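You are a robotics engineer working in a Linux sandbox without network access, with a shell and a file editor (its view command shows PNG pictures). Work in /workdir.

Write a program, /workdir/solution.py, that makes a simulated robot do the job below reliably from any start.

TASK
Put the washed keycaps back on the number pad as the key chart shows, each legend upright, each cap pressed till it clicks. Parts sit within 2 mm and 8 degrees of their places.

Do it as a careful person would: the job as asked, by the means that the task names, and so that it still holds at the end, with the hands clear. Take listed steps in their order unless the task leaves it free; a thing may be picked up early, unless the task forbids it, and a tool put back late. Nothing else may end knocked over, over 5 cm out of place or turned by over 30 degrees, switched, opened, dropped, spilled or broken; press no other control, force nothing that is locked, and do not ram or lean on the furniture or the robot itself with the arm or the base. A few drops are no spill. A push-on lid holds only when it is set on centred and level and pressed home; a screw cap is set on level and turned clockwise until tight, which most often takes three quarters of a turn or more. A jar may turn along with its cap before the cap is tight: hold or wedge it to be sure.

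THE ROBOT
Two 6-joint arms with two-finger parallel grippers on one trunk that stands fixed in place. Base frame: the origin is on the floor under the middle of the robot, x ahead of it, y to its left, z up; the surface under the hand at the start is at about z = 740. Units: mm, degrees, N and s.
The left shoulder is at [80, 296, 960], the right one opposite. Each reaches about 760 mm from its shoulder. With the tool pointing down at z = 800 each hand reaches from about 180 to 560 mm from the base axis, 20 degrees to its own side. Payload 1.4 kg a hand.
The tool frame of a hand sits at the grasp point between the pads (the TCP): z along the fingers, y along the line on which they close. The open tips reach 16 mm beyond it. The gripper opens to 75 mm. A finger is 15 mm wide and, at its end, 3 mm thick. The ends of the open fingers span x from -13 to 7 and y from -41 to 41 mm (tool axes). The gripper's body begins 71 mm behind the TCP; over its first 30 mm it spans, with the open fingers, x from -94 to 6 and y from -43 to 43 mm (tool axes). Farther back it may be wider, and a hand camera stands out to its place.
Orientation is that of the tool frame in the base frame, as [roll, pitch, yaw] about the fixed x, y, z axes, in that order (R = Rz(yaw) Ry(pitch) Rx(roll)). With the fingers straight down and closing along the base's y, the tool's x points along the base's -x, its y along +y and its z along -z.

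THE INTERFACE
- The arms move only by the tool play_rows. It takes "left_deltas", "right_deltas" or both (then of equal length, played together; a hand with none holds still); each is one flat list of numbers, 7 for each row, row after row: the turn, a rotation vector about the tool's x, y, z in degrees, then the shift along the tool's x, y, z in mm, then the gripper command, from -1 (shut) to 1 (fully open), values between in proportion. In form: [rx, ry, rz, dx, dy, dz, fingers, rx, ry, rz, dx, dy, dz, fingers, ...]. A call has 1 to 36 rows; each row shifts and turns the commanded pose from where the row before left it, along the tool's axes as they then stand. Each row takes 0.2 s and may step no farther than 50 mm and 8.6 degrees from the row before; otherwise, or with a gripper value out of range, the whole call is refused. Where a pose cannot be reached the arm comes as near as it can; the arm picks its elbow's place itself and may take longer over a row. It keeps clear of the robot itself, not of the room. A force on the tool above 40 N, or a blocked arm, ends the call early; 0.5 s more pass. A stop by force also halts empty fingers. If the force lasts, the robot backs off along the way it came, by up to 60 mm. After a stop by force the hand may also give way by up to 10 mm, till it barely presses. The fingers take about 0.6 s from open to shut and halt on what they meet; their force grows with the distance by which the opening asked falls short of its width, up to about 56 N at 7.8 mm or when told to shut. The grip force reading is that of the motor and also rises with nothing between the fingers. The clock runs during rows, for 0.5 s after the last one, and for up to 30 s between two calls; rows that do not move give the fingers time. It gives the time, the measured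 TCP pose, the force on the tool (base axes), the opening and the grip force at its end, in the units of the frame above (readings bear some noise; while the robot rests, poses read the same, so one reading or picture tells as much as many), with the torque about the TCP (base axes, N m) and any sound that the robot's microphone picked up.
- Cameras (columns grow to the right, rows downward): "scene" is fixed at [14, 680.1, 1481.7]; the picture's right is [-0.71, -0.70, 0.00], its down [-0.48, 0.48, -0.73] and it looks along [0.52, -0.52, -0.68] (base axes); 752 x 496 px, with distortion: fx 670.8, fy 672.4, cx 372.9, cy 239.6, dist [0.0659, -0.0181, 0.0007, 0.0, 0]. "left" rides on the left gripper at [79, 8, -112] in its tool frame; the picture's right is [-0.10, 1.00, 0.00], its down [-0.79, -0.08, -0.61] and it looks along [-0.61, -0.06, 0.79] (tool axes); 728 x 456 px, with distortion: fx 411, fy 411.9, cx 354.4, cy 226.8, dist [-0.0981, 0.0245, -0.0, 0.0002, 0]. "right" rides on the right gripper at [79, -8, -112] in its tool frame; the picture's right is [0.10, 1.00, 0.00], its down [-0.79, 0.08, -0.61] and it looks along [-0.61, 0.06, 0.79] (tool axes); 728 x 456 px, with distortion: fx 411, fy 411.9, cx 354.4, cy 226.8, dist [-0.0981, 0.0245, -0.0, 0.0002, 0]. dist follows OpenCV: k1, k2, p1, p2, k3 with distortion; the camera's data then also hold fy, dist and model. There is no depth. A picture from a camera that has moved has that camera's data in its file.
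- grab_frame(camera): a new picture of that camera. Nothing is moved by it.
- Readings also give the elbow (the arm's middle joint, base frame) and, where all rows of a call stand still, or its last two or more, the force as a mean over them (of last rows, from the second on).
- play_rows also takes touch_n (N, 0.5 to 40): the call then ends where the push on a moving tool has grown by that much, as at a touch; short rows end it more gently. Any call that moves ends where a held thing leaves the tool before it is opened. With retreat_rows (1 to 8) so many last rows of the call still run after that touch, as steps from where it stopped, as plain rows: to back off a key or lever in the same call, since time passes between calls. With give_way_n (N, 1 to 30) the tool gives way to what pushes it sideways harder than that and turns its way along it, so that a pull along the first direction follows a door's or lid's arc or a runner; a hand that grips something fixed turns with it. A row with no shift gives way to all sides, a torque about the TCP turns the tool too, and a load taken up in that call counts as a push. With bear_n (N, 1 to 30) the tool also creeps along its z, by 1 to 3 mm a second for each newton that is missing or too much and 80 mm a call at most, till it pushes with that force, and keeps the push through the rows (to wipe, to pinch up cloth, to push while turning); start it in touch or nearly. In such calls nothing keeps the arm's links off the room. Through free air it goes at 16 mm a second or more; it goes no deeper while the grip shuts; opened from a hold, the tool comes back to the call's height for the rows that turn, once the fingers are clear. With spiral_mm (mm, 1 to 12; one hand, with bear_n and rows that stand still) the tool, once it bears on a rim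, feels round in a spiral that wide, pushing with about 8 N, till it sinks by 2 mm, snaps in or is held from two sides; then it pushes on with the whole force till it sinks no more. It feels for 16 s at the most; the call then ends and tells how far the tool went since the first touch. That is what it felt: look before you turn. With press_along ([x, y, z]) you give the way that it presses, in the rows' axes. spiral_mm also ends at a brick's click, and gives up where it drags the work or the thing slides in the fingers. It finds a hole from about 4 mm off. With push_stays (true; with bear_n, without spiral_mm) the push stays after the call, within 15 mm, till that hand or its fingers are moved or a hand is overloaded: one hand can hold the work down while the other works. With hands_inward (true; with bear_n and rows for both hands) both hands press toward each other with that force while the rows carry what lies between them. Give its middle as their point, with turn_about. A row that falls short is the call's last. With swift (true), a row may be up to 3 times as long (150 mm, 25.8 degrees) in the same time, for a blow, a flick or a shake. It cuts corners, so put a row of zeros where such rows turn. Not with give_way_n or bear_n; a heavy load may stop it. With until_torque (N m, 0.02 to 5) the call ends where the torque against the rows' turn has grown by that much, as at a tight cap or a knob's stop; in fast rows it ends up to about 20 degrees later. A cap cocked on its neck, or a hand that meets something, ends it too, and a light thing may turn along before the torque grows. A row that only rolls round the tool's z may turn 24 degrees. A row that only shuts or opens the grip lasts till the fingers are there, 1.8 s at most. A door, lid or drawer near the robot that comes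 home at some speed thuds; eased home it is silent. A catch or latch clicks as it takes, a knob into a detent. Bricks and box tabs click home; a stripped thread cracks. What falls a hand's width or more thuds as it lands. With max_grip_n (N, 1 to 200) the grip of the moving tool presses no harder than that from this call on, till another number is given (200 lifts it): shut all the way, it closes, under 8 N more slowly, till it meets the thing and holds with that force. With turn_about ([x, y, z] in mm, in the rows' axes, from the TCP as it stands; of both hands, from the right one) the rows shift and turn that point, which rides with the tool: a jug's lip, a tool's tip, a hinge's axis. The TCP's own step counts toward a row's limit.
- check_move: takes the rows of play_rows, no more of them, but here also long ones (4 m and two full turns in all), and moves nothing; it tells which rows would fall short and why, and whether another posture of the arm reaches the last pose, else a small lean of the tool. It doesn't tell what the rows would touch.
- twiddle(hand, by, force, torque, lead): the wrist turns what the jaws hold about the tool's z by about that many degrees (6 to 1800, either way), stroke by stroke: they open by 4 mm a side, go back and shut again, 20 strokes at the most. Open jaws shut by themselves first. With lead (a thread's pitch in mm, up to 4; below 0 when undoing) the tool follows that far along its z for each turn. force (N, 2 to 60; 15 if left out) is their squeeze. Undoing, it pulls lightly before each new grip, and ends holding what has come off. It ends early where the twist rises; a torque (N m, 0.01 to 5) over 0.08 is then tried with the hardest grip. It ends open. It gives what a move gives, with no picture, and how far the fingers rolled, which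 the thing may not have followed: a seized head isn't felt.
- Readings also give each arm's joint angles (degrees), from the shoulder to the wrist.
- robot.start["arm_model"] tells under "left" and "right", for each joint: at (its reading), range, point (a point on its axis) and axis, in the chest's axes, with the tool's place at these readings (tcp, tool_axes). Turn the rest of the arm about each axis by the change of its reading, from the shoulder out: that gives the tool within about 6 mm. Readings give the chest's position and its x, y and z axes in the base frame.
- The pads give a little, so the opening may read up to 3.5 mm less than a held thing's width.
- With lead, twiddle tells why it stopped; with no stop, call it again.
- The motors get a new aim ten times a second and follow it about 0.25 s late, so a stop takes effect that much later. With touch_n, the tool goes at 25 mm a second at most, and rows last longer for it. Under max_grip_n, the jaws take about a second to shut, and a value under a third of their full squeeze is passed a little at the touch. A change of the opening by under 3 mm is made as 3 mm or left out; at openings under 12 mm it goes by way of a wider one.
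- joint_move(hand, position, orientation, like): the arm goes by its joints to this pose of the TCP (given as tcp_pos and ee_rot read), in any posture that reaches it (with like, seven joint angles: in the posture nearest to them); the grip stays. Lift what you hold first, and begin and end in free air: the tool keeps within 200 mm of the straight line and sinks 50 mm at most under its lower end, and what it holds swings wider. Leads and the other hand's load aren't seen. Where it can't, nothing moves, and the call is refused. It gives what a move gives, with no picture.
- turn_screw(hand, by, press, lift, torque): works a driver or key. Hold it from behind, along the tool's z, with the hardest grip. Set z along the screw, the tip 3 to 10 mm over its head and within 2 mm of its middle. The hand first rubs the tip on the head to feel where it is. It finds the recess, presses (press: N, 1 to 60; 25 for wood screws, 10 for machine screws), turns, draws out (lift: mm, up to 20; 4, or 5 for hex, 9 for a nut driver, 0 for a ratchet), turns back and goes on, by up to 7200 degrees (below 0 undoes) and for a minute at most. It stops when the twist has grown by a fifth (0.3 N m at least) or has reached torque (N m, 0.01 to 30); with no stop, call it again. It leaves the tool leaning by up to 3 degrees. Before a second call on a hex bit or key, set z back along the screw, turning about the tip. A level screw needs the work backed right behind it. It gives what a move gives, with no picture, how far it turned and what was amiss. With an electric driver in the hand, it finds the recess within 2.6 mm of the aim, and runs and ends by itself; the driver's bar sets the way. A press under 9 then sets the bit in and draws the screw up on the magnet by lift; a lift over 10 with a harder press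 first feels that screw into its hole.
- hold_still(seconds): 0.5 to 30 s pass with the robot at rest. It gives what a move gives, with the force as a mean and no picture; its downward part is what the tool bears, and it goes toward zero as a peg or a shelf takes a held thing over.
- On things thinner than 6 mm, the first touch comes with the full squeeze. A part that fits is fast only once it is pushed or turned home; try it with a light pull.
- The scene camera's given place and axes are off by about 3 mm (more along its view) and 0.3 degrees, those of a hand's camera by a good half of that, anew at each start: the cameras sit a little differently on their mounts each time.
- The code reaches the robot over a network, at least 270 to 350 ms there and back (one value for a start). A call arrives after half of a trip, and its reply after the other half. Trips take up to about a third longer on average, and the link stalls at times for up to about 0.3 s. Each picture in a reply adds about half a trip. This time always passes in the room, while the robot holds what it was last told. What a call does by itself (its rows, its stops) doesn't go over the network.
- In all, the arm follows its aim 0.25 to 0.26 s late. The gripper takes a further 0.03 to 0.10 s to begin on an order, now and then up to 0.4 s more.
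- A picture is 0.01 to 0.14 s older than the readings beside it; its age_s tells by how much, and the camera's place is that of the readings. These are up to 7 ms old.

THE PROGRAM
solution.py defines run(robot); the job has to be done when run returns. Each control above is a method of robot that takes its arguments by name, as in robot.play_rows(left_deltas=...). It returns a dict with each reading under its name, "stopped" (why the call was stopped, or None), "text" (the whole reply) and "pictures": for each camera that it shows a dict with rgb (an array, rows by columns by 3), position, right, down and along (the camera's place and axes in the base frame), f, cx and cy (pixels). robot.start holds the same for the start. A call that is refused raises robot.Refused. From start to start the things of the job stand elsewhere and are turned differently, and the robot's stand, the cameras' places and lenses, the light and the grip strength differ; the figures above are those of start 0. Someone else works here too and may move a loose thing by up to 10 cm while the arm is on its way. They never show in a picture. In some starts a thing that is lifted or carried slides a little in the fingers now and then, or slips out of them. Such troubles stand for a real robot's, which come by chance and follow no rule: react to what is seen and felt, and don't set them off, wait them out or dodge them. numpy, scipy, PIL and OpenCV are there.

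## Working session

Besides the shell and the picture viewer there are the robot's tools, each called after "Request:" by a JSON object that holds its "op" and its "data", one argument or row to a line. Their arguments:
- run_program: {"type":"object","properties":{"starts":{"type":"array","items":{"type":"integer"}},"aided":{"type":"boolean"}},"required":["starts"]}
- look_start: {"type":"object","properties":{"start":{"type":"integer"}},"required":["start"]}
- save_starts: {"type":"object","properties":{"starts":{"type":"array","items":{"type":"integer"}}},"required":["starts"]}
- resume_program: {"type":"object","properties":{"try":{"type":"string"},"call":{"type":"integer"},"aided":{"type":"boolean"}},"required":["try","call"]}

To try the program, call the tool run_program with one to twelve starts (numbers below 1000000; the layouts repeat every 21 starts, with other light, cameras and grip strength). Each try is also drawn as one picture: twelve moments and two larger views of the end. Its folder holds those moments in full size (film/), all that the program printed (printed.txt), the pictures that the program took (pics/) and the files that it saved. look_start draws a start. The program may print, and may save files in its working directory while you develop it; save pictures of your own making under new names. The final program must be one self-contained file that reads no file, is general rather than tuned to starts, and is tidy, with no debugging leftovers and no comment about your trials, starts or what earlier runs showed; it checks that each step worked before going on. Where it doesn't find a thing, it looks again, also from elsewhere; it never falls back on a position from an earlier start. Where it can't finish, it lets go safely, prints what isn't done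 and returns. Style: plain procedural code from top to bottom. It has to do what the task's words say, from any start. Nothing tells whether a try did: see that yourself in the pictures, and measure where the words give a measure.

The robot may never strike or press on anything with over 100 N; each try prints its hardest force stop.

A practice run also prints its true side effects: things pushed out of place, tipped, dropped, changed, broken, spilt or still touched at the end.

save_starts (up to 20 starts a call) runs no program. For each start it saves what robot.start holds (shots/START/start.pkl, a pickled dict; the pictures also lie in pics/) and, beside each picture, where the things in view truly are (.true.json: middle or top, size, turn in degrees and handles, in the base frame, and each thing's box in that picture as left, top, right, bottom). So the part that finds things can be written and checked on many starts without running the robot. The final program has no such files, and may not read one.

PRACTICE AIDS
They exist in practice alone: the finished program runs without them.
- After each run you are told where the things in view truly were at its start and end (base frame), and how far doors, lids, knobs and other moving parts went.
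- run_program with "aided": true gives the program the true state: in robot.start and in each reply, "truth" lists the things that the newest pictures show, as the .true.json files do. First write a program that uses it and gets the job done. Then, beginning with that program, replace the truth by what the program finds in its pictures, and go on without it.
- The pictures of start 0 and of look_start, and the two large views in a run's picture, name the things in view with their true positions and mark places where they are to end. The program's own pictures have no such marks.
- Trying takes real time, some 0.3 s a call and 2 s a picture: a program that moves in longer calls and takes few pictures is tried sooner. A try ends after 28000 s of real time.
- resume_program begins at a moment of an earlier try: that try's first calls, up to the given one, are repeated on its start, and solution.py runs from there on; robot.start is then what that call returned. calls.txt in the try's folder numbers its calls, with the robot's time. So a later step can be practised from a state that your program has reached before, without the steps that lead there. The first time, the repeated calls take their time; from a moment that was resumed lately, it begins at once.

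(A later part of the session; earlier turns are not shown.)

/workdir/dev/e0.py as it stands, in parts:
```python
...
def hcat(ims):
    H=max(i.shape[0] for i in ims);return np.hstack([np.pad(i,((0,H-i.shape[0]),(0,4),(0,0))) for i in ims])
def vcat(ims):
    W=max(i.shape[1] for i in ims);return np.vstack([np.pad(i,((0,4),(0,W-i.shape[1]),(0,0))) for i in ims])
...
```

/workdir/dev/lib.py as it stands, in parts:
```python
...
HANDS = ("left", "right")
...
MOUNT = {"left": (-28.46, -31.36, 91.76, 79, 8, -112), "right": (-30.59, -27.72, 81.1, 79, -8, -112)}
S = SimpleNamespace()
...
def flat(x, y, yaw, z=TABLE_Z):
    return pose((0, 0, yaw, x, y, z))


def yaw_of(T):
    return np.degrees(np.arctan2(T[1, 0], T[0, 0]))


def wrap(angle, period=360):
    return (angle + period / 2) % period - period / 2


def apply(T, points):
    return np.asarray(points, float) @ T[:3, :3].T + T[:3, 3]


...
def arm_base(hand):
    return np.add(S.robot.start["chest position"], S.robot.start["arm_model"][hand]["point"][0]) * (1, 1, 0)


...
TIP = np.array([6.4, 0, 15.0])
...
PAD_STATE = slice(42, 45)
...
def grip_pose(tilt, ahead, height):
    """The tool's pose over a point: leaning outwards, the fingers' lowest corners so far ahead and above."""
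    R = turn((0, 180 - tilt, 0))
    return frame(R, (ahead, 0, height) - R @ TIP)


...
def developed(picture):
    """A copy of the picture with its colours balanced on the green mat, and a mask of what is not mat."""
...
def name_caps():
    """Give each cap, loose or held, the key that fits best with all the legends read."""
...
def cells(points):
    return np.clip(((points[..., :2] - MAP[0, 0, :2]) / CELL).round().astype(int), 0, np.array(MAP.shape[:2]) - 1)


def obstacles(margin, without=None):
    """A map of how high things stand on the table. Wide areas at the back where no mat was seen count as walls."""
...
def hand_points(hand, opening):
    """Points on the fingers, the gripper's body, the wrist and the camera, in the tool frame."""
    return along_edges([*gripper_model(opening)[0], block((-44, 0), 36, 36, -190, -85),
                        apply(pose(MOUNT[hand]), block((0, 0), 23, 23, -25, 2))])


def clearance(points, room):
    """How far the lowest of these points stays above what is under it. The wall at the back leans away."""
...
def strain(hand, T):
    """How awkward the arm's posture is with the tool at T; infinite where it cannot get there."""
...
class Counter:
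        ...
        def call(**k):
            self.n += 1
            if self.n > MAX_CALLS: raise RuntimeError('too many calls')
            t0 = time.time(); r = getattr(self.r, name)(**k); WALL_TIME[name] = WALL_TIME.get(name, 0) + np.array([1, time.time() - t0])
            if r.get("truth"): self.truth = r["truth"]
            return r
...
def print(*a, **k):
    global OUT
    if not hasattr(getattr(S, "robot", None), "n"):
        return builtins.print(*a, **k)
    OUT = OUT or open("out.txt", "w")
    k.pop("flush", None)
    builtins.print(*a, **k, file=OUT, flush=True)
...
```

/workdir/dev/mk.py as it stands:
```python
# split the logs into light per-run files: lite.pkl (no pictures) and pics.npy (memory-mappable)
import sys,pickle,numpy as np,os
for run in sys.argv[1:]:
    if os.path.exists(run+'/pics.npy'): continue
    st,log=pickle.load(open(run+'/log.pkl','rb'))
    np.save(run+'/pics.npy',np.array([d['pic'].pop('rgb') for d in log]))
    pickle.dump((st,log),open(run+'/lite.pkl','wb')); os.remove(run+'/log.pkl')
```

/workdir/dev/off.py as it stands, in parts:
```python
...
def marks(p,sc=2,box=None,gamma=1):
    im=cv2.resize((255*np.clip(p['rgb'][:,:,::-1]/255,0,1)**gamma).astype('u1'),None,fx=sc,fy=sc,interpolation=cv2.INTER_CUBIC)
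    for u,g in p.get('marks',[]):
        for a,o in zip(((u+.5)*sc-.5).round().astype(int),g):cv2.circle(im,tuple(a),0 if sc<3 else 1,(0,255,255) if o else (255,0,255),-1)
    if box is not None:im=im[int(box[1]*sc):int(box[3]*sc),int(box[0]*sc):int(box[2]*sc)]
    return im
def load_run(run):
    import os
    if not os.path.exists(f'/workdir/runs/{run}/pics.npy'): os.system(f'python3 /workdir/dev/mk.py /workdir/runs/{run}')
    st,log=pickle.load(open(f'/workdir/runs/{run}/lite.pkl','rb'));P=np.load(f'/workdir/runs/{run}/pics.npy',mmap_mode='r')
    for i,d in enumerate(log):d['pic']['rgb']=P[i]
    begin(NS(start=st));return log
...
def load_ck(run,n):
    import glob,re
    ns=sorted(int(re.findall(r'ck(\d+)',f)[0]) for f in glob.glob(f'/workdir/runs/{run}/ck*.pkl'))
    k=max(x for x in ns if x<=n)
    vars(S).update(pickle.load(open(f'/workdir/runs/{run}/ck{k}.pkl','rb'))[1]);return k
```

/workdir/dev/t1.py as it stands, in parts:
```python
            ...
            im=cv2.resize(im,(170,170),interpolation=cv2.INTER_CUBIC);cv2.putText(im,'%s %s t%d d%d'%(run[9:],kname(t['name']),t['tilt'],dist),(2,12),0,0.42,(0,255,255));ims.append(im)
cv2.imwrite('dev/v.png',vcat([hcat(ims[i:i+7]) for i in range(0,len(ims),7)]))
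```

```bash
cd /workdir && python3 dev/s3.py runs/028_start{1,2,3,5,6,9,12} | cut -c1-420
```

```text
== runs/028_start1 search E9 [-] 
* 357,375,746/t0 hv(l,0,20) a*3 G7.2/6.3 R DOWN [*] [/] 
Num 363,133,746/t0 hv(l,270,28) a*3 G9.9/9.8 R o*3 OK 
+ 454,-62,746/t0 hv(l,180,28) a a G8.2/8.3 R a G9.7/9.8 R o o OK (9) 
9 479,-29,746/t0 hv(l,270,28) a G8.1/7.5 R a G9.7/9.0 R o o OK 
8 558,226,746/t0 hv(l,270,28) a*3 G8.2/8.3 R o o OK (7) [7] 
6 501,267,746/t0 hv(l,270,28) a G8.4/8.3 R o o c20 OK 
5 639,-176,746/t0 hv(r,0,35) lose E19 
4 600,226,746/t0 hv(l,270,28) a G7.4/7.0 R DOWN E4 
4 450,211,746/t0 hv(l,180,28) a G9.9/9.8 R o o OK E1 
Enter 514,376,746/t0 hv(l,180,28) a G8.9/9.0 R o*3 OK E2 
3 441,10,746/t0 hv(l,0,28) a G8.8/8.3 R o o OK E1 
2 549,-28,746/t0 hv(r,0,36) a G9.4/9.8 R o*3 OK E1 
1 505,223,746/t0 hv(l,180,20) a G8.3/7.5 R search a G8.8/8.3 R DOWN search E1 
1 478,209,746/t0 hv(l,180,28) a G9.0/8.3 R o o c20 OK E1 
.  hv(r,270,20) a G7.6/7.0 R DOWN E1 
.  hv(l,180,28) a a G8.6/8.3 R a G8.6/8.3 R a G8.9/9.0 R o o OK?FT E1 
0 523,-145,746/t0 hv(r,0,36) a G9.1/9.6 R o o STOP c20 OK?FT 
== runs/028_start2 search E5 [-] (*) [*] 
/  hv(l,0,41) a G6.9/6.3 R DOWN R 
/ 486,208,746/t0 hv(l,0,28) a G8.1/7.8 R a G8.6/8.5 R o o OK 
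Num 536,195,746/t0 hv(l,0,20) a G7.4/7.0 R DOWN R [Num] (+) [+] [9] (8) [8] (7) (7) [7] [6] 
5 462,-39,746/t0 hv(l,180,28) a*4 G9.8/10.0 R o o OK (4) 
4 391,180,746/t0 hv(l,180,28) a a G8.2/7.8 R a G9.3/9.3 R o o OK (Enter) 
Enter 451,151,746/t0 hv(l,0,28) a G8.9/10.0 R o*3 c20 OK [3] (2) [2] 
1 361,334,746/t0 hv(l,270,28) a*3 G7.9/7.8 R a G8.7/7.8 R o o OK 
.  hv(r,0,28) a a G9.4/10.0 R R DOWN [.] 
0 481,-262,746/t0 hv(r,180,28) a a G9.2/8.9 R o NOT o NOT o o NOT o o NOT o NOT DOWN 
0 424,126,746/t0 hv(l,0,28) a G8.6/8.4 R o NOT o NOT o*3 c20 OK 
== runs/028_start3 search E8 (-) [-] (*) [*] [/] [Num] (+) [+] 
9 388,112,746/t0 hv(l,270,28) a*4 G8.6/7.8 R o o OK 
8 391,293,746/t0 hv(l,270,28) hv(l,270,28) 
8 391,293,746/t0 hv(l,270,45) 
8 391,293,746/t0 hv(l,0,28) 
8 391,293,746/t0 hv(l,270,28) 
8 391,293,746/t0 hv(l,270,28) 
8 391,293,746/t0 hv(l,270,28) 
8 391,293,746/t0 hv(l,0,28) 
8 391,293,746/t0 hv(l,270,28) E21 
7 579,-160,746/t0 hv(r,0,28) a G8.0/6.8 R DOWN E1 
7 482,-61,746/t0 hv(l,0,28) a*3 G9.3/9.3 R o*3 OK E2 
6 713,331,746/t0 hv(l,270,45) a a G6.8/5.3 R DOWN lose E1 
6 486,148,746/t0 hv(l,270,28) a G8.9/8.5 R o o c20 OK E1 
5 323,-33,746/t0 hv(l,0,20) a G8.8/8.5 R o o OK E1 
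4 581,267,746/t0 hv(l,270,20) a G7.4/6.8 R DOWN E1 
4 483,147,746/t0 hv(l,180,28) a G9.0/9.3 R o o OK E1 
Enter 477,269,746/t0 hv(l,0,28) a a G9.0/10.3 R o o OK E1 
3 561,195,746/t0 hv(l,0,20) a G8.6/8.5 R DOWN E1 
3 481,150,746/t0 hv(l,90,28) a G9.8/10.3 R o o OK E1 
2 565,-72,746/t0 hv(r,0,32) a G9.2/9.3 R o o OK E1 
1 544,307,746/t0 hv(l,0,28) a G9.0/9.3 R o o OK E1 
.  hv(r,0,28) a G9.0/8.5 R o*3 OK E1 
0 355,-139,746/t0 hv(r,0,28) a G8.8/8.4 R o*3 c20 OK?FT 
== runs/028_start5 search E5 lose E3 
- 422,153,746/t0 hv(r,90,36) hv(l,0,20) a G6.0/5.3 R DOWN [-] 
* 312,193,746/t0 hv(l,0,20) lose a a G8.1/7.0 R DOWN 
* 419,125,746/t0 hv(l,90,28) a G9.5/9.5 R o*3 NOT o*3 OK 
/ 580,132,746/t0 hv(l,0,28) a G8.4/7.8 R a a 
/ 572,139,746/t0 hv(l,0,28) 
/ 572,139,746/t0 hv(l,0,28) 
/ 572,139,746/t0 hv(l,0,28) 
/ 572,139,746/t0 hv(l,0,28) 
/ 572,139,746/t0 hv(l,0,28) 
/ 572,139,746/t0 hv(l,0,28) 
/ 572,139,746/t0 hv(l,0,28) E24 
Num 584,174,746/t0 hv(l,0,20) a G7.9/7.0 R DOWN R E2 
Num 480,152,746/t0 hv(l,90,28) a a G9.2/9.5 R o*3 OK E1 
+ 519,-232,746/t0 hv(r,0,36) a a G9.2/8.3 R o o OK E1 
9 291,90,746/t0 hv(r,0,36) a a G8.4/7.8 R a G9.1/8.8 R DOWN E1 
9 426,94,746/t0 hv(l,0,28) a G8.5/8.3 R o o OK E1 
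8 456,-49,746/t0 hv(l,270,28) a a G8.7/9.3 R o o OK E1 
7 492,-179,746/t0 hv(r,0,20) a G6.8/6.3 R DOWN E1 
7 481,-59,746/t0 hv(l,0,28) a G8.9/9.3 R o o OK E1 
6 604,329,746/t0 hv(l,270,28) a G9.6/9.5 R o*3 OK E1 
5 600,-146,746/t0 hv(r,270,36) a G9.8/10.5 R search lose DOWN search E8 
5 484,-57,746/t0 hv(l,0,28) a a G8.6/8.8 R o o OK E2 
4 409,30,746/t0 hv(l,0,20) a G7.0/5.3 R DOWN E1 
4 420,28,746/t0 hv(l,90,28) a a G8.7/7.8 R o o OK E1 
Enter 574,412,746/t0 hv(l,180,28) a G9.3/9.5 R o*4 OK E1 
3 417,-73,746/t0 hv(r,0,20) a G8.1/6.3 R DOWN E1 
3 423,-63,746/t0 hv(l,180,28) a G8.3/7.8 R a G8.6/8.8 R o o R o NOT DOWN R E1 
3 420,28,746/t0 hv(l,0,28) a G9.0/7.8 R o*3 OK E1 
2 548,236,746/t0 hv(l,180,20) a G6.5/6.3 R DOWN E1 
2 483,150,746/t0 hv(l,90,28) a a G8.2/7.8 R a G8.7/8.8 R o o OK E1 
1 343,18,746/t0 hv(l,180,28) a a G9.3/9.5 R o NOT o o OK?FT E1 
.  hv(l,270,36) a*3 G8.9/8.3 R a G8.7/8.8 R a a G9.0/9.3 R DOWN R E1 
. 484,-62,746/t0 hv(l,270,28) search 
== runs/028_start6 search E4 lose E5 (-) 
- 417,31,746/t0 hv(l,180,28) a a G8.8/10.0 R a G7.6/7.3 R a G9.6/9.3 R o*3 NOT o o NOT o o OK 
* 351,299,746/t0 hv(l,270,28) ! a a G9.1/8.8 R search o*3 OK (/) [/] [Num] (+) 
+ 452,2,746/t0 hv(l,180,28) lose a G8.4/8.3 R a G9.4/8.3 R a G9.3/8.8 R a G9.3/8.8 R a G9.1/8.8 R a G9.5/8.8 R DOWN R 
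+ 451,2,746/t0 hv(l,180,28) a*4 G8.4/8.3 R a G8.2/8.3 R a G8.2/8.3 R DOWN R [+] (9) 
9 357,245,746/t0 hv(l,90,28) a*3 G8.4/8.8 R o*3 OK [8] 
7 590,-125,746/t0 hv(r,0,28) a*3 G7.8/8.3 R DOWN [7] 
6 625,62,746/t0 hv(r,0,48) 
6 625,62,746/t0 hv(r,0,48) a G7.1/10.0 R 
6 625,61,746/t0 hv(r,0,48) 
6 625,61,746/t0 hv(r,0,48) a G7.6/6.5 R DOWN R [6] [5] [4] (Enter) 
Enter 479,420,746/t0 hv(l,0,28) a G8.5/10.0 R a G8.2/8.8 R o o OK (3) [3] (2) [2] (1) [1] (.) 
.  hv(l,180,28) a G8.8/8.8 R a G9.0/8.8 R a G9.0/8.8 R a G9.0/8.8 R a G9.0/8.8 R a G9.1/8.8 
== runs/028_start9 search E27 
* 569,323,746/t0 hv(l,270,20) a G8.2/7.3 R DOWN E1 
* 482,242,746/t0 hv(l,180,28) a G8.5/8.3 R o o OK E3 
/ 434,89,746/t0 hv(l,0,28) a G8.6/8.3 R a G8.9/8.3 R o o OK E1 
Num 625,209,746/t0 hv(l,0,28) a G7.1/7.8 R DOWN E1 
Num 449,152,746/t0 hv(l,90,28) a G8.3/7.8 R a G8.7/8.3 R o o NOT o o OK E1 
+ 338,-201,746/t0 hv(r,0,32) a*3 G8.0/7.3 R a a G8.9/8.3 R o*3 OK E1 
9 607,-158,746/t0 hv(r,0,36) a G9.0/9.3 R o*3 OK E1 
8 435,215,746/t0 hv(l,270,28) a G9.4/8.8 R o o OK E1 
7 492,-156,746/t0 hv(l,270,36) a a G8.6/8.3 R o o OK E1 
6 585,368,746/t0 hv(l,270,24) a a G9.7/11.0 R a G8.8/8.8 R o*3 OK E1 
5 628,-247,746/t0 hv(r,270,28) a G7.2/6.0 R DOWN E1 
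5 454,-28,746/t0 hv(r,0,36) a G8.1/8.3 R o*3 OK E1 
4 352,71,746/t0 hv(r,270,20) a G7.9/6.5 R DOWN E1 
4 364,60,746/t0 hv(l,90,28) a G8.4/8.3 R o o OK E1 
Enter 499,-61,746/t0 hv(l,180,28) a a G8.8/10.0 R o*3 OK E1 
3 494,188,746/t0 hv(l,0,20) a G7.7/5.5 R DOWN E1 
3 482,151,746/t0 hv(l,90,28) a G9.9/9.3 R o o OK E1 
2 561,160,746/t0 hv(l,0,28) a G9.4/9.3 R o o OK E1 
1 349,-20,746/t0 hv(l,0,20) a G6.6/5.5 R DOWN E1 
1 423,29,746/t0 hv(l,90,28) a G8.4/7.8 R a G9.4/8.8 R o o OK E1 
.  hv(l,270,28) a G9.2/8.3 R o o OK?FT E1 
0 581,-224,746/t0 hv(r,180,28) a a G8.5/9.1 R o*3 c20 OK?FT 
== runs/028_start12 search E8 lose 
- 501,-48,746/t0 hv(r,90,32) a*3 G8.7/9.3 R o o OK (*) 
* 481,358,746/t0 hv(l,180,28) a G9.0/9.3 R o o NOT o o OK 
/ 576,231,746/t0 hv(l,0,28) a a G9.1/8.0 R R o o OK 
Num  hv(l,0,28) a G9.1/10.0 R a G7.6/8.8 R DOWN 
Num 453,237,746/t0 hv(l,270,28) a G8.3/7.3 R a*5 G8.5/7.0 R DOWN 
Num 453,239,746/t0 hv(l,270,28) a*7 
Num 453,239,746/t0 hv(l,270,28) a G9.5/9.0 R o o NOT o o OK [+] [9] [8] 
7 651,-200,746/t0 hv(r,270,41) a*3 G8.4/8.8 R DOWN [7] [6] [5] [4] 
Enter 415,175,746/t0 hv(r,0,36) a*3 G8.9/9.0 R o o OK 
3 394,-254,746/t0 hv(r,270,20) a*3 G6.1/5.3 R DOWN 
3 449,-91,746/t0 hv(l,180,28) a G8.3/7.5 R a G9.3/7.5 R a G10.1/10.0 R o*3 OK (2) 
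2 421,176,746/t0 hv(l,180,28) a G9.1/9.3 R o o OK E19 
.  hv(l,0,28) a G9.3/9.0 R o o OK E2 
0 424,101,746/t0 hv(r,0,28) a G9.2/9.1 R o o c20 OK 
```

```bash
cd /workdir && python3 - <<'EOF'
import re
def calls(run,key,n,k=4):
    c=0;out=[];last=None
    for l in open(f'runs/{run}/out.txt'):
        if l.startswith('CAP'): c+=l.split()[1]==key;cur=l.split()[1]==key and c in n
        m=re.match(r'   #(\d+)',l)
        if m and c and cur and len(out)<40: out.append(int(m.group(1)))
    print(run,key,out)
calls('028_start3','8',(1,2,3,4));calls('028_start5','/',(1,2,3));calls('028_start11','+',(2,3,4));calls('028_start2','0',(1,));calls('028_start6','6',(1,2,3))
EOF
cat > dev/m1.py <<'EOF'
import sys; sys.path.insert(0,'dev')
from off import *
# m1.py cols scale box run:call[r] ...
cols=int(sys.argv[1]);sc=float(sys.argv[2]);box=[int(v) for v in sys.argv[3].split(',')];ims=[]
for spec in sys.argv[4:]:
    raw=spec.endswith('r');run,call=spec.rstrip('r').split(':');log=load_run(run)
    d=min(log,key=lambda d:abs(d['call']-int(call)-.9))
    p=dict(developed(d['pic']))
    if raw:p.pop('marks',None)
    im=marks(p,sc,box,0.7);cv2.putText(im,spec[4:]+' c%d'%d['call'],(3,14),0,.5,(0,255,0));ims.append(im)
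while len(ims)%cols:ims.append(ims[0]*0)
cv2.imwrite('dev/v.png',vcat([hcat(ims[i:i+cols]) for i in range(0,len(ims),cols)]))
EOF
```

```text
028_start3 8 [275, 277, 279, 280, 281, 282, 284, 285, 287, 289, 291, 292, 293, 294, 295, 296, 297, 298, 300]
028_start5 / [142, 144, 145, 146, 147, 149, 151, 153, 155, 157, 159, 160, 162, 164, 165, 166, 168, 169, 170, 172, 173, 174, 175, 176, 177, 178, 180, 182, 183, 185, 187, 188, 190, 191, 192, 193, 195]
028_start11 + [145, 146, 149, 150, 151, 152, 154, 155, 156, 157, 159, 160, 162, 164, 166, 167, 168, 170, 172, 173, 174, 175, 177, 179, 180, 182, 183, 184, 185, 187, 189, 190, 191, 192]
028_start2 0 [644, 645, 648, 649, 650, 651, 653, 654, 655, 657, 659, 660, 662, 663, 664, 665, 667, 669, 670, 671, 672, 674, 676, 677, 678, 680, 682, 684, 685, 686, 688, 690, 692, 693, 694, 695, 696, 697, 698, 700]
028_start6 6 [507, 508, 510, 511, 512, 513, 514, 516, 517, 518, 520, 521, 523, 524, 526, 528, 529, 530, 531, 532, 534, 535, 537, 538, 540, 541, 543, 544, 545, 547]
```

```bash
cd /workdir && rm -f dev/v.png; python3 dev/m1.py 4 2 260,40,440,240 028_start3:275 028_start3:277 028_start3:282 028_start3:285 028_start5:147 028_start5:149 028_start5:151 028_start5:153 028_start11:149 028_start11:152 028_start11:157 028_start11:160; sed -n '/#147 /,/#155 /p' runs/028_start5/out.txt | cut -c1-180; sed -n '/#274 /,/#285 /p' runs/028_start3/out.txt | grep -v "^   #" | cut -c1-150
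```

```text
   #147 t 342 l  9 rows p [578.9, 123.9, 769.9] aim-q [-0.01  0.59 -1.14  0.38 -0.03  0.08] F [-8.3, 3.9, 0.4] w 34.9 0.2 
      miss [ 0.01 -0.59  1.14 -0.38  0.03 -0.08]
      reach [ 0.35 -0.12 -0.03 -0.28  1.07 -0.23]
      pad 0.86 709 shown 0.3 [ 0.13 -0.17 -0.58 -0.95  1.25  0.24]
  at cap [0.69 0.51 8.45] twist -0.4 lift 0.2
   #149 t 345 l  1 rows p [579.7, 124.0, 770.3] aim-q [ 0.04  0.35 -0.57  0.13 -0.01  0.07] F [-1.0, -0.9, 0.4] w 14.5 22.7 
  GRIP h 8.4 felt 7.8 22.7
      moved? [1.25 0.25] 0.95723295 None tip [0.69 0.   8.45] felt 7.8
      REFIT 0.89 55 turn [-0.77 -0.42 -0.01] tip [0.91 0.   7.8 ] excess -0.1 [0.25 0.25] 0.9533575
   #151 t 347 l  1 rows p [579.5, 123.6, 770.3] aim-q [-0.01  0.34 -0.55  0.09 -0.02  0.02] F [-0.7, 0.4, 0.1] w 35.4 0.0 
      reach [ 0.34 -0.06 -0.12  0.65 -0.08  1.12]
   #153 t 351 l  9 rows p [572.2, 126.1, 764.9] aim-q [-0.01  0.07 -1.43 -0.29 -0.08  0.07] F [-4.9, 2.9, -0.2] w 35.4 0.1 
      miss [ 0.01 -0.07  1.43  0.29  0.08 -0.07]
      reach [ 0.89  0.12 -0.04 -1.22  5.19  9.72]
   #155 t 354 l  9 rows p [583.8, 120.4, 778.0] aim-q [-0.04 -0.12  1.72 -0.45  0.   -0.02] F [-5.5, 3.5, 0.2] w 35.4 0.0 
```

View /workdir/dev/v.png

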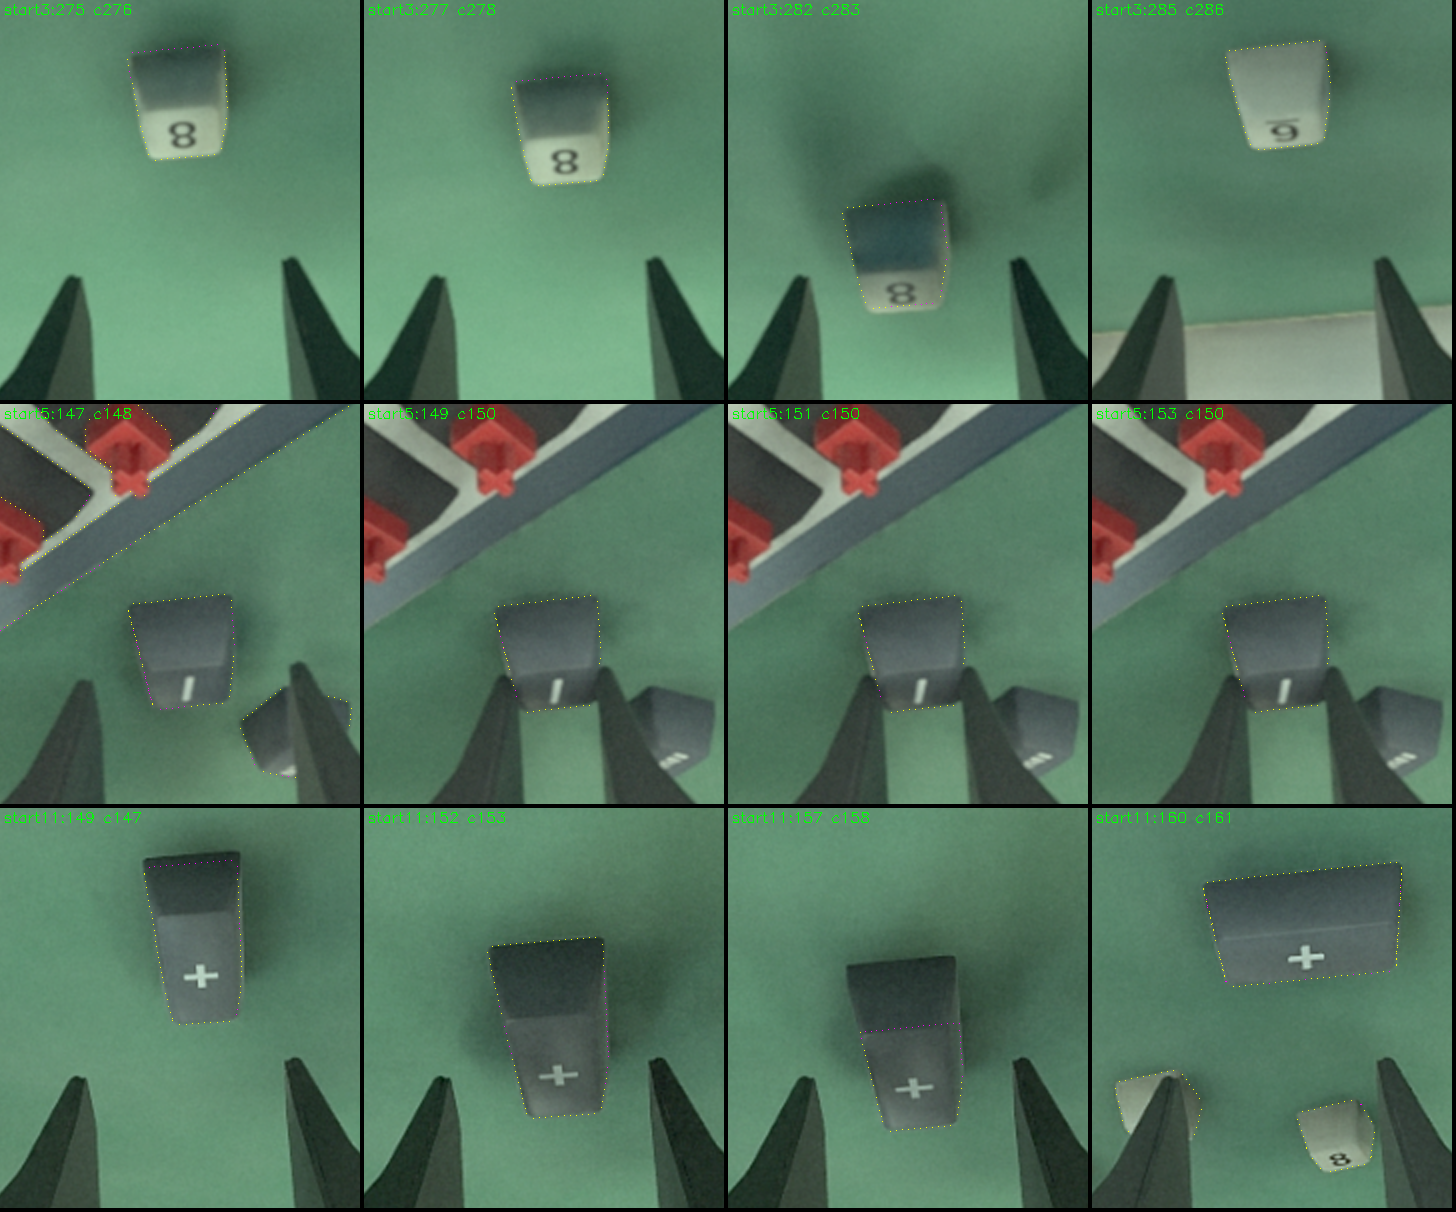

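```bash
cd /workdir && cat > dev/p2.py <<'EOF'
import sys; sys.path.insert(0,'dev')
from off import *
ims=[]
for run,n,xy in [('028_start0',700,(273,6)),('028_start1',600,(693,-151)),('028_start4',700,(687,328)),('028_start9',600,(632,4)),('028_start11',700,(701,334)),('028_start6',508,(625,62)),('028_start5',200,(572,139)),('028_start7',700,(744,-96))]:
    log=load_run(run);load_ck(run,n);name_caps()
    cap=min(S.caps,key=lambda c:norm(c.T[:2,3]-xy));room=obstacles(4,cap)
    print(run,cap.key,cap.T[:2,3],'yaw %.0f'%yaw_of(cap.T),cap.read,'%.0f'%cap.distance,'pad',S.state[PAD_STATE])
    for hand in HANDS:
        d=(cap.T[:3,3]-arm_base(hand))[:2];rad=np.degrees(np.arctan2(d[1],d[0]))
        if norm(d)>720: continue
        print(' ',hand,'r %.0f'%norm(d),'radial turned %.0f'%wrap(rad-yaw_of(cap.T)))
        for tilt in (-20,-8,4,20,28,35,41,45,48):
            s=''
            for off in range(-90,91,10):
                T=flat(*cap.T[:2,3],rad+off)@grip_pose(tilt,0,7.5)
                if strain(hand,T)==np.inf: s+='.';continue
                pts=np.r_[hand_points(hand,38),np.linspace(TIP,MOUNT[hand][3:],20)];c=clearance(apply(T,pts),room)
                s+='W' if c<-500 else 'x' if c<=4 else 'O'
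            if s.strip('.'):print('    %3d'%tilt,s)
    im=np.dstack([S.bare*90,S.bare*90+room[0]*4,room[1]*200]).clip(0,255).astype('u1')
    cv2.circle(im,tuple(int(v) for v in cells(cap.T[:3,3])[::-1]),4,(255,255,255),-1)
    ims.append(im[::-1,::-1][20:310,60:460].copy())
cv2.imwrite('dev/v.png',vcat([hcat(ims[i:i+4]) for i in (0,4)]))
EOF
rm -f dev/v.png; python3 dev/p2.py
```

```text
028_start0 + [274.68   4.84] yaw 30 True 308 pad [523.06 148.89  -0.64]
  left r 365 radial turned -84
    -20 xxxxxxxxxxxxxxxxxxx
     -8 xxxxxxxxxxxxxxxxxxx
      4 xxxxxxxxxx.........
     20 xxxxxxxxx..........
     28 xxxxxxxxx..........
     35 xxxxxxxxx..........
     41 xxxxxxxx...........
     45 xxxxxxxx...........
     48 xxxxxxxx...........
  right r 373 radial turned 24
    -20 xxxxxxxxxxxxxxxxxxx
     -8 xxxxxxxxxxxxxxxxxxx
      4 .......xxxxxxxxxxxx
     20 .........xxxxxxxxxx
     28 .........xxxxxxxxxx
     35 .........xxxxxxxxxx
     41 ..........xxxxxxxxx
     45 ..........xxxxxxxxx
     48 ..........xxxxxxxx.
028_start1 5 [ 693.28 -152.62] yaw 1 True 220 pad [522.14  97.56  -0.16]
  right r 650 radial turned 12
     41 .......WWWWO.......
     45 ......WWWWOOO......
     48 .....WWWWWOOO......
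028_start4 Num [685.97 327.73] yaw 32 True 362 pad [523.12  49.02   0.3 ]
  left r 627 radial turned -30
     41 ........xxxx.......
     45 ......xxxxxxx......
     48 ......xxxxxxx......
028_start9 - [629.56   2.87] yaw -2 True 267 pad [523.05  48.86   0.58]
  left r 643 radial turned -26
     41 ......Oxxxxxx......
     45 .....OOxxxxxx......
     48 .....OOxxxxxxx.....
  right r 645 radial turned 30
     41 ......xOOOOO.......
     45 ......xOOOOOO......
     48 .....xxOOOOOOO.....
028_start11 2 [699.84 332.88] yaw 7 True 243 pad [524.07  46.97  -0.67]
  left r 641 radial turned -4
     35 .......WWWWW.......
     41 .....OWWWWWWWW.....
     45 .....OOWWWWWWW.....
     48 ....OOOWWWWWWWW....
028_start6 6 [624.91  58.98] yaw 30 True 278 pad [523.17 146.44  -1.02]
  left r 614 radial turned -53
     35 ......WWWWOOO......
     41 .....WWWxxxOOO.....
     45 ....WWWxxxxOOOO....
     48 ....WWxxxxxxOOO....
  right r 669 radial turned 3
     45 ........OOO........
     48 .......OOOxx.......
028_start5 / [572.66 134.3 ] yaw 51 True 168 pad [522.93  45.4   -0.68]
  left r 539 radial turned -69
     20 .OOOOOOxxxxxxxOOOO.
     28 .OOOOOOxxxxxxxOOOO.
     35 .OOOOOxxxxxxxxOOxx.
     41 .xOOOOxxxxxxxOOxxx.
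     45 .xxOOOxxxxxxxOxxxx.
     48 .xxxOOxxxxxxxOxxxx.
  right r 672 radial turned -11
028_start7 7 [742.12 -95.18] yaw 62 True 392 pad [524.95 150.06   0.4 ]
  right r 712 radial turned -45
```

View /workdir/dev/v.png

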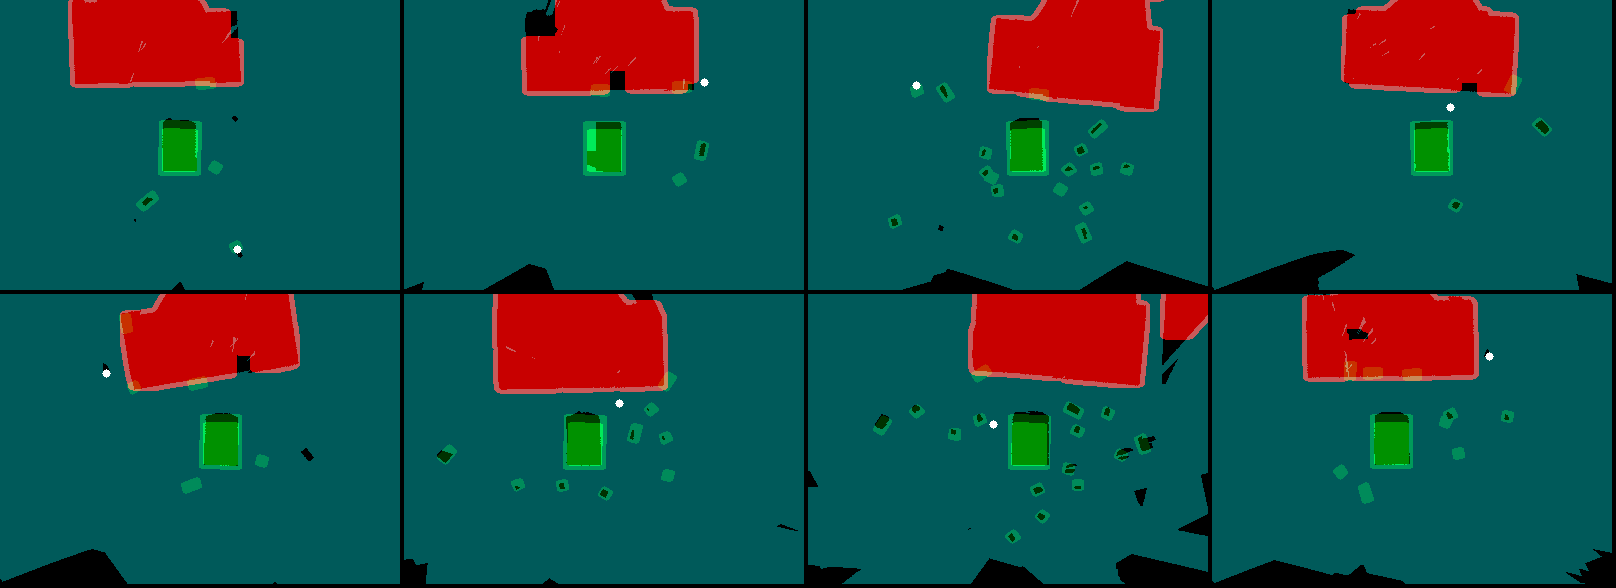

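```bash
cd /workdir && sed -n '/#653 /,/#672 /p' runs/028_start2/out.txt | grep -vE "reach|miss|went" | cut -c1-190; rm -f dev/v.png; python3 dev/m1.py 2 1 0,0,728,456 028_start2:657 028_start2:660 028_start4:470r 028_start11:560r
```

```text
   #653 t 1470 r  9 rows p [479.5, -258.3, 765.3] aim-q [ 0.01 -0.1  -0.03  0.11  0.18 -0.03] F [1.7, 0.0, 0.4] w 53.6 0.1 
   #654 t 1473 r  9 rows p [478.5, -258.5, 765.1] aim-q [-0.06 -0.18  0.09 -0.27 -0.01 -0.04] F [2.0, 0.0, -0.2] w 53.6 0.0 
   #655 t 1476 r  9 rows p [480.8, -258.7, 766.6] aim-q [ 0.07  0.07 -0.06  0.35  0.13  0.07] F [-0.4, -0.3, -0.2] w 53.6 0.0 
  at cap [0.96 0.86 9.16] twist -0.3 lift -0.0
   #657 t 1478 r  1 rows p [480.1, -259.0, 766.7] aim-q [ 0.06  0.11 -0.09  0.18  0.05  0.09] F [1.4, 0.8, 0.7] w 33.1 20.3 
  GRIP h 9.2 felt 8.9 20.3
      moved? [-1.25 -0.25] 0.9576723 None tip [-0.96  0.    9.16] felt 8.9
      REFIT 0.96 93 turn [ 0.19  0.39 -0.  ] tip [-0.72 -0.    8.9 ] excess -0.1 [-0.5  -0.25] 0.94913256
   #659 t 1482 r  8 rows p [476.9, -259.7, 785.3] aim-q [ 0.02 -0.41 -0.12 -0.17  0.01  0.02] F [1.4, -0.2, -1.9] w 33.1 20.8 
   #660 t 1486 r 19 rows p [481.7, 72.6, 818.7] aim-q [-0.1   0.47 -0.71  0.14  0.    0.11] F [-3.2, -4.5, 0.2] w 32.8 26.3 
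      pad 0.71 481 shown 0.7 [ 0.3  -0.01  0.51  0.03 -0.21  1.35]
      held (0.9418737, array([0.5 , 0.25])) w 32.8
   #662 t 1490 r  8 rows p [483.3, 73.3, 813.7] aim-q [-0.03  0.45 -0.41  0.34  0.12  0.04] F [2.4, 4.0, 1.0] w 32.8 26.5 
   #663 t 1492 r  9 rows p [484.3, 74.3, 813.2] aim-q [-0.01  0.28 -0.25  0.6   0.16 -0.02] F [0.1, -0.2, -0.1] w 32.8 26.5 
   #664 t 1494 r  4 rows p [482.2, 73.1, 812.8] aim-q [-0.05  0.09 -0.13  0.04  0.22  0.05] F [-0.1, 0.1, 0.2] w 32.8 26.9 
   #665 t 1496 r  4 rows p [482.5, 72.9, 812.8] aim-q [ 0.02 -0.1   0.21 -0.18  0.27 -0.16] F [-0.2, -0.7, 0.1] w 32.8 26.1 
      pad 0.70 481 shown 0.7 [ 0.05  0.02  0.11 -0.57  0.51  0.37]
      held (0.94552666, array([0.5 , 0.25])) w 32.8
  off seat [-0.54 -0.21 -0.31 -0.29 -0.02 17.22] F [-0.2, -0.7, 0.1] [([486.0, 67.0, 787.0], -90.0, 1, [781.0, 794.0])]
   #667 t 1499 r 11 rows p [483.2, 73.9, 792.6] aim-q [-0.02  1.79  0.14 -1.01  0.01 -0.01] F [-5.1, -4.6, 2.9] w 32.8 26.0 
      pad 0.64 389 shown 0.6 [ 0.05 -0.19 -0.26  0.1   0.54 -1.01]
      held (0.9439303, array([0.5 , 0.25])) w 32.8
  NOT SEATED
   #669 t 1502 r  3 rows p [483.1, 74.3, 793.6] aim-q [-0.03  0.01  0.2  -0.2   0.03  0.07] F [-4.5, -4.0, 0.4] w 32.8 26.4 
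   #670 t 1504 r  8 rows p [482.6, 73.9, 813.8] aim-q [-0.01 -0.58  0.29 -0.01 -0.02 -0.02] F [2.5, 3.2, -0.8] w 32.8 26.6 
   #671 t 1507 r  9 rows p [483.3, 73.6, 813.5] aim-q [-0.01  0.2   0.08  0.01  0.03  0.24] F [-2.0, -1.6, 1.2] w 32.8 26.4 
   #672 t 1509 r  9 rows p [483.4, 73.4, 812.5] aim-q [ 0.03  0.05  0.18 -0.09 -0.   -0.31] F [1.1, 1.0, 0.2] w 32.8 26.1 
```

View /workdir/dev/v.png

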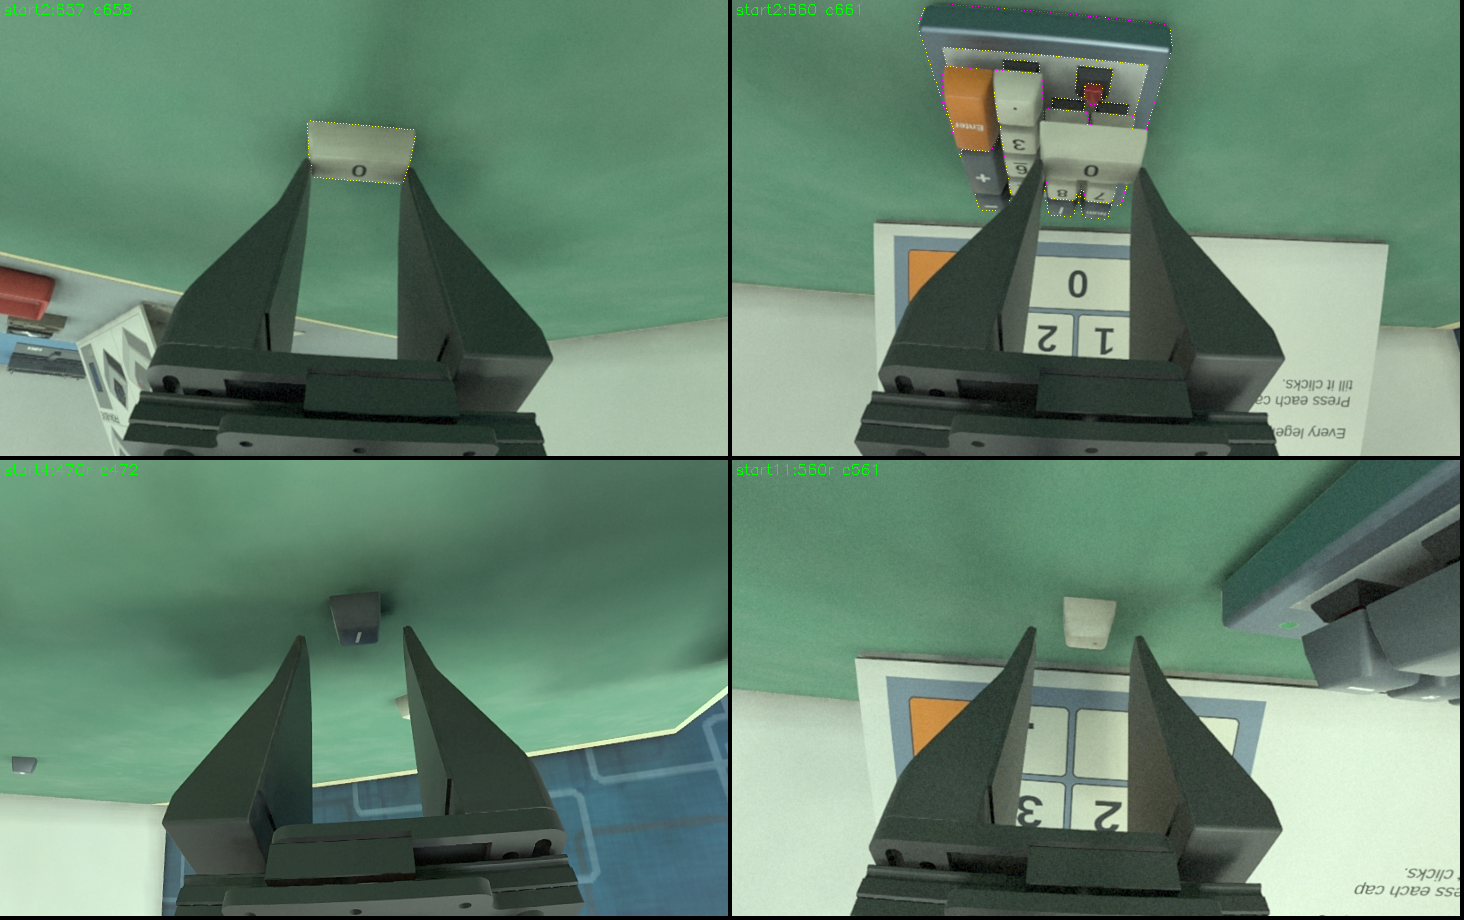

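```bash
cd /workdir && rm -f dev/v.png; python3 dev/m1.py 2 2.6 170,0,460,230 028_start2:660 028_start2:667 028_start12:740 028_start9:700; python3 - <<'EOF'
import glob,re,numpy as np
R=[]
for d in glob.glob('runs/028_start*'):
    n=0
    for l in open(d+'/out.txt'):
        if 'SEATED' in l and 'NOT' not in l:n+=1
        if l.startswith('      pad'):
            f=[float(x) for x in re.findall(r'-?\d+\.?\d*',l)];R.append([n,f[0],f[1],np.linalg.norm(f[3:6]),np.linalg.norm(f[6:9])])
R=np.array(R)
for lo,hi in((0,4),(4,8),(8,12),(12,15),(15,18)):
    s=(R[:,0]>=lo)&(R[:,0]<hi);print(lo,s.sum(),np.percentile(R[s,1],[1,3,10,25,50,90]))
for lo in np.arange(0.2,0.8,.05):
    s=(R[:,1]>=lo)&(R[:,1]<lo+.05)
    if s.any():print('%.2f'%lo,s.sum(),'count',np.percentile(R[s,2],[10,50]),'rot',np.percentile(R[s,3],[50,90]).round(1),'pos',np.percentile(R[s,4],[50,90]).round(1))
EOF
```

```text
0 593 [0.5284 0.62   0.72   0.77   0.84   0.91  ]
4 335 [0.5834 0.6702 0.71   0.76   0.83   0.89  ]
8 310 [0.6209 0.66   0.7    0.74   0.78   0.86  ]
12 248 [0.5641 0.6041 0.66   0.69   0.72   0.82  ]
15 91 [0.519 0.55  0.63  0.655 0.7   0.8  ]
0.30 1 count [239. 239.] rot [2.6 2.6] pos [10. 10.]
0.40 4 count [ 63.7 132. ] rot [3.3 4.8] pos [10.8 16.3]
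0.45 2 count [257.3 278.5] rot [4.4 6.8] pos [6.9 9.4]
0.50 6 count [ 64. 104.] rot [1.3 2.9] pos [ 8.1 10.9]
0.55 19 count [ 66. 180.] rot [1.  2.1] pos [ 5.6 16.4]
0.60 38 count [ 87. 374.] rot [0.4 1. ] pos [1.4 7.8]
0.65 142 count [201.1 397.5] rot [0.2 0.7] pos [1.3 3.7]
0.70 285 count [197.4 474. ] rot [0.2 0.5] pos [1.1 2.9]
0.75 293 count [261.2 589. ] rot [0.2 0.5] pos [1.1 2.6]
0.80 299 count [329.2 705. ] rot [0.2 0.6] pos [1.  3.4]
```

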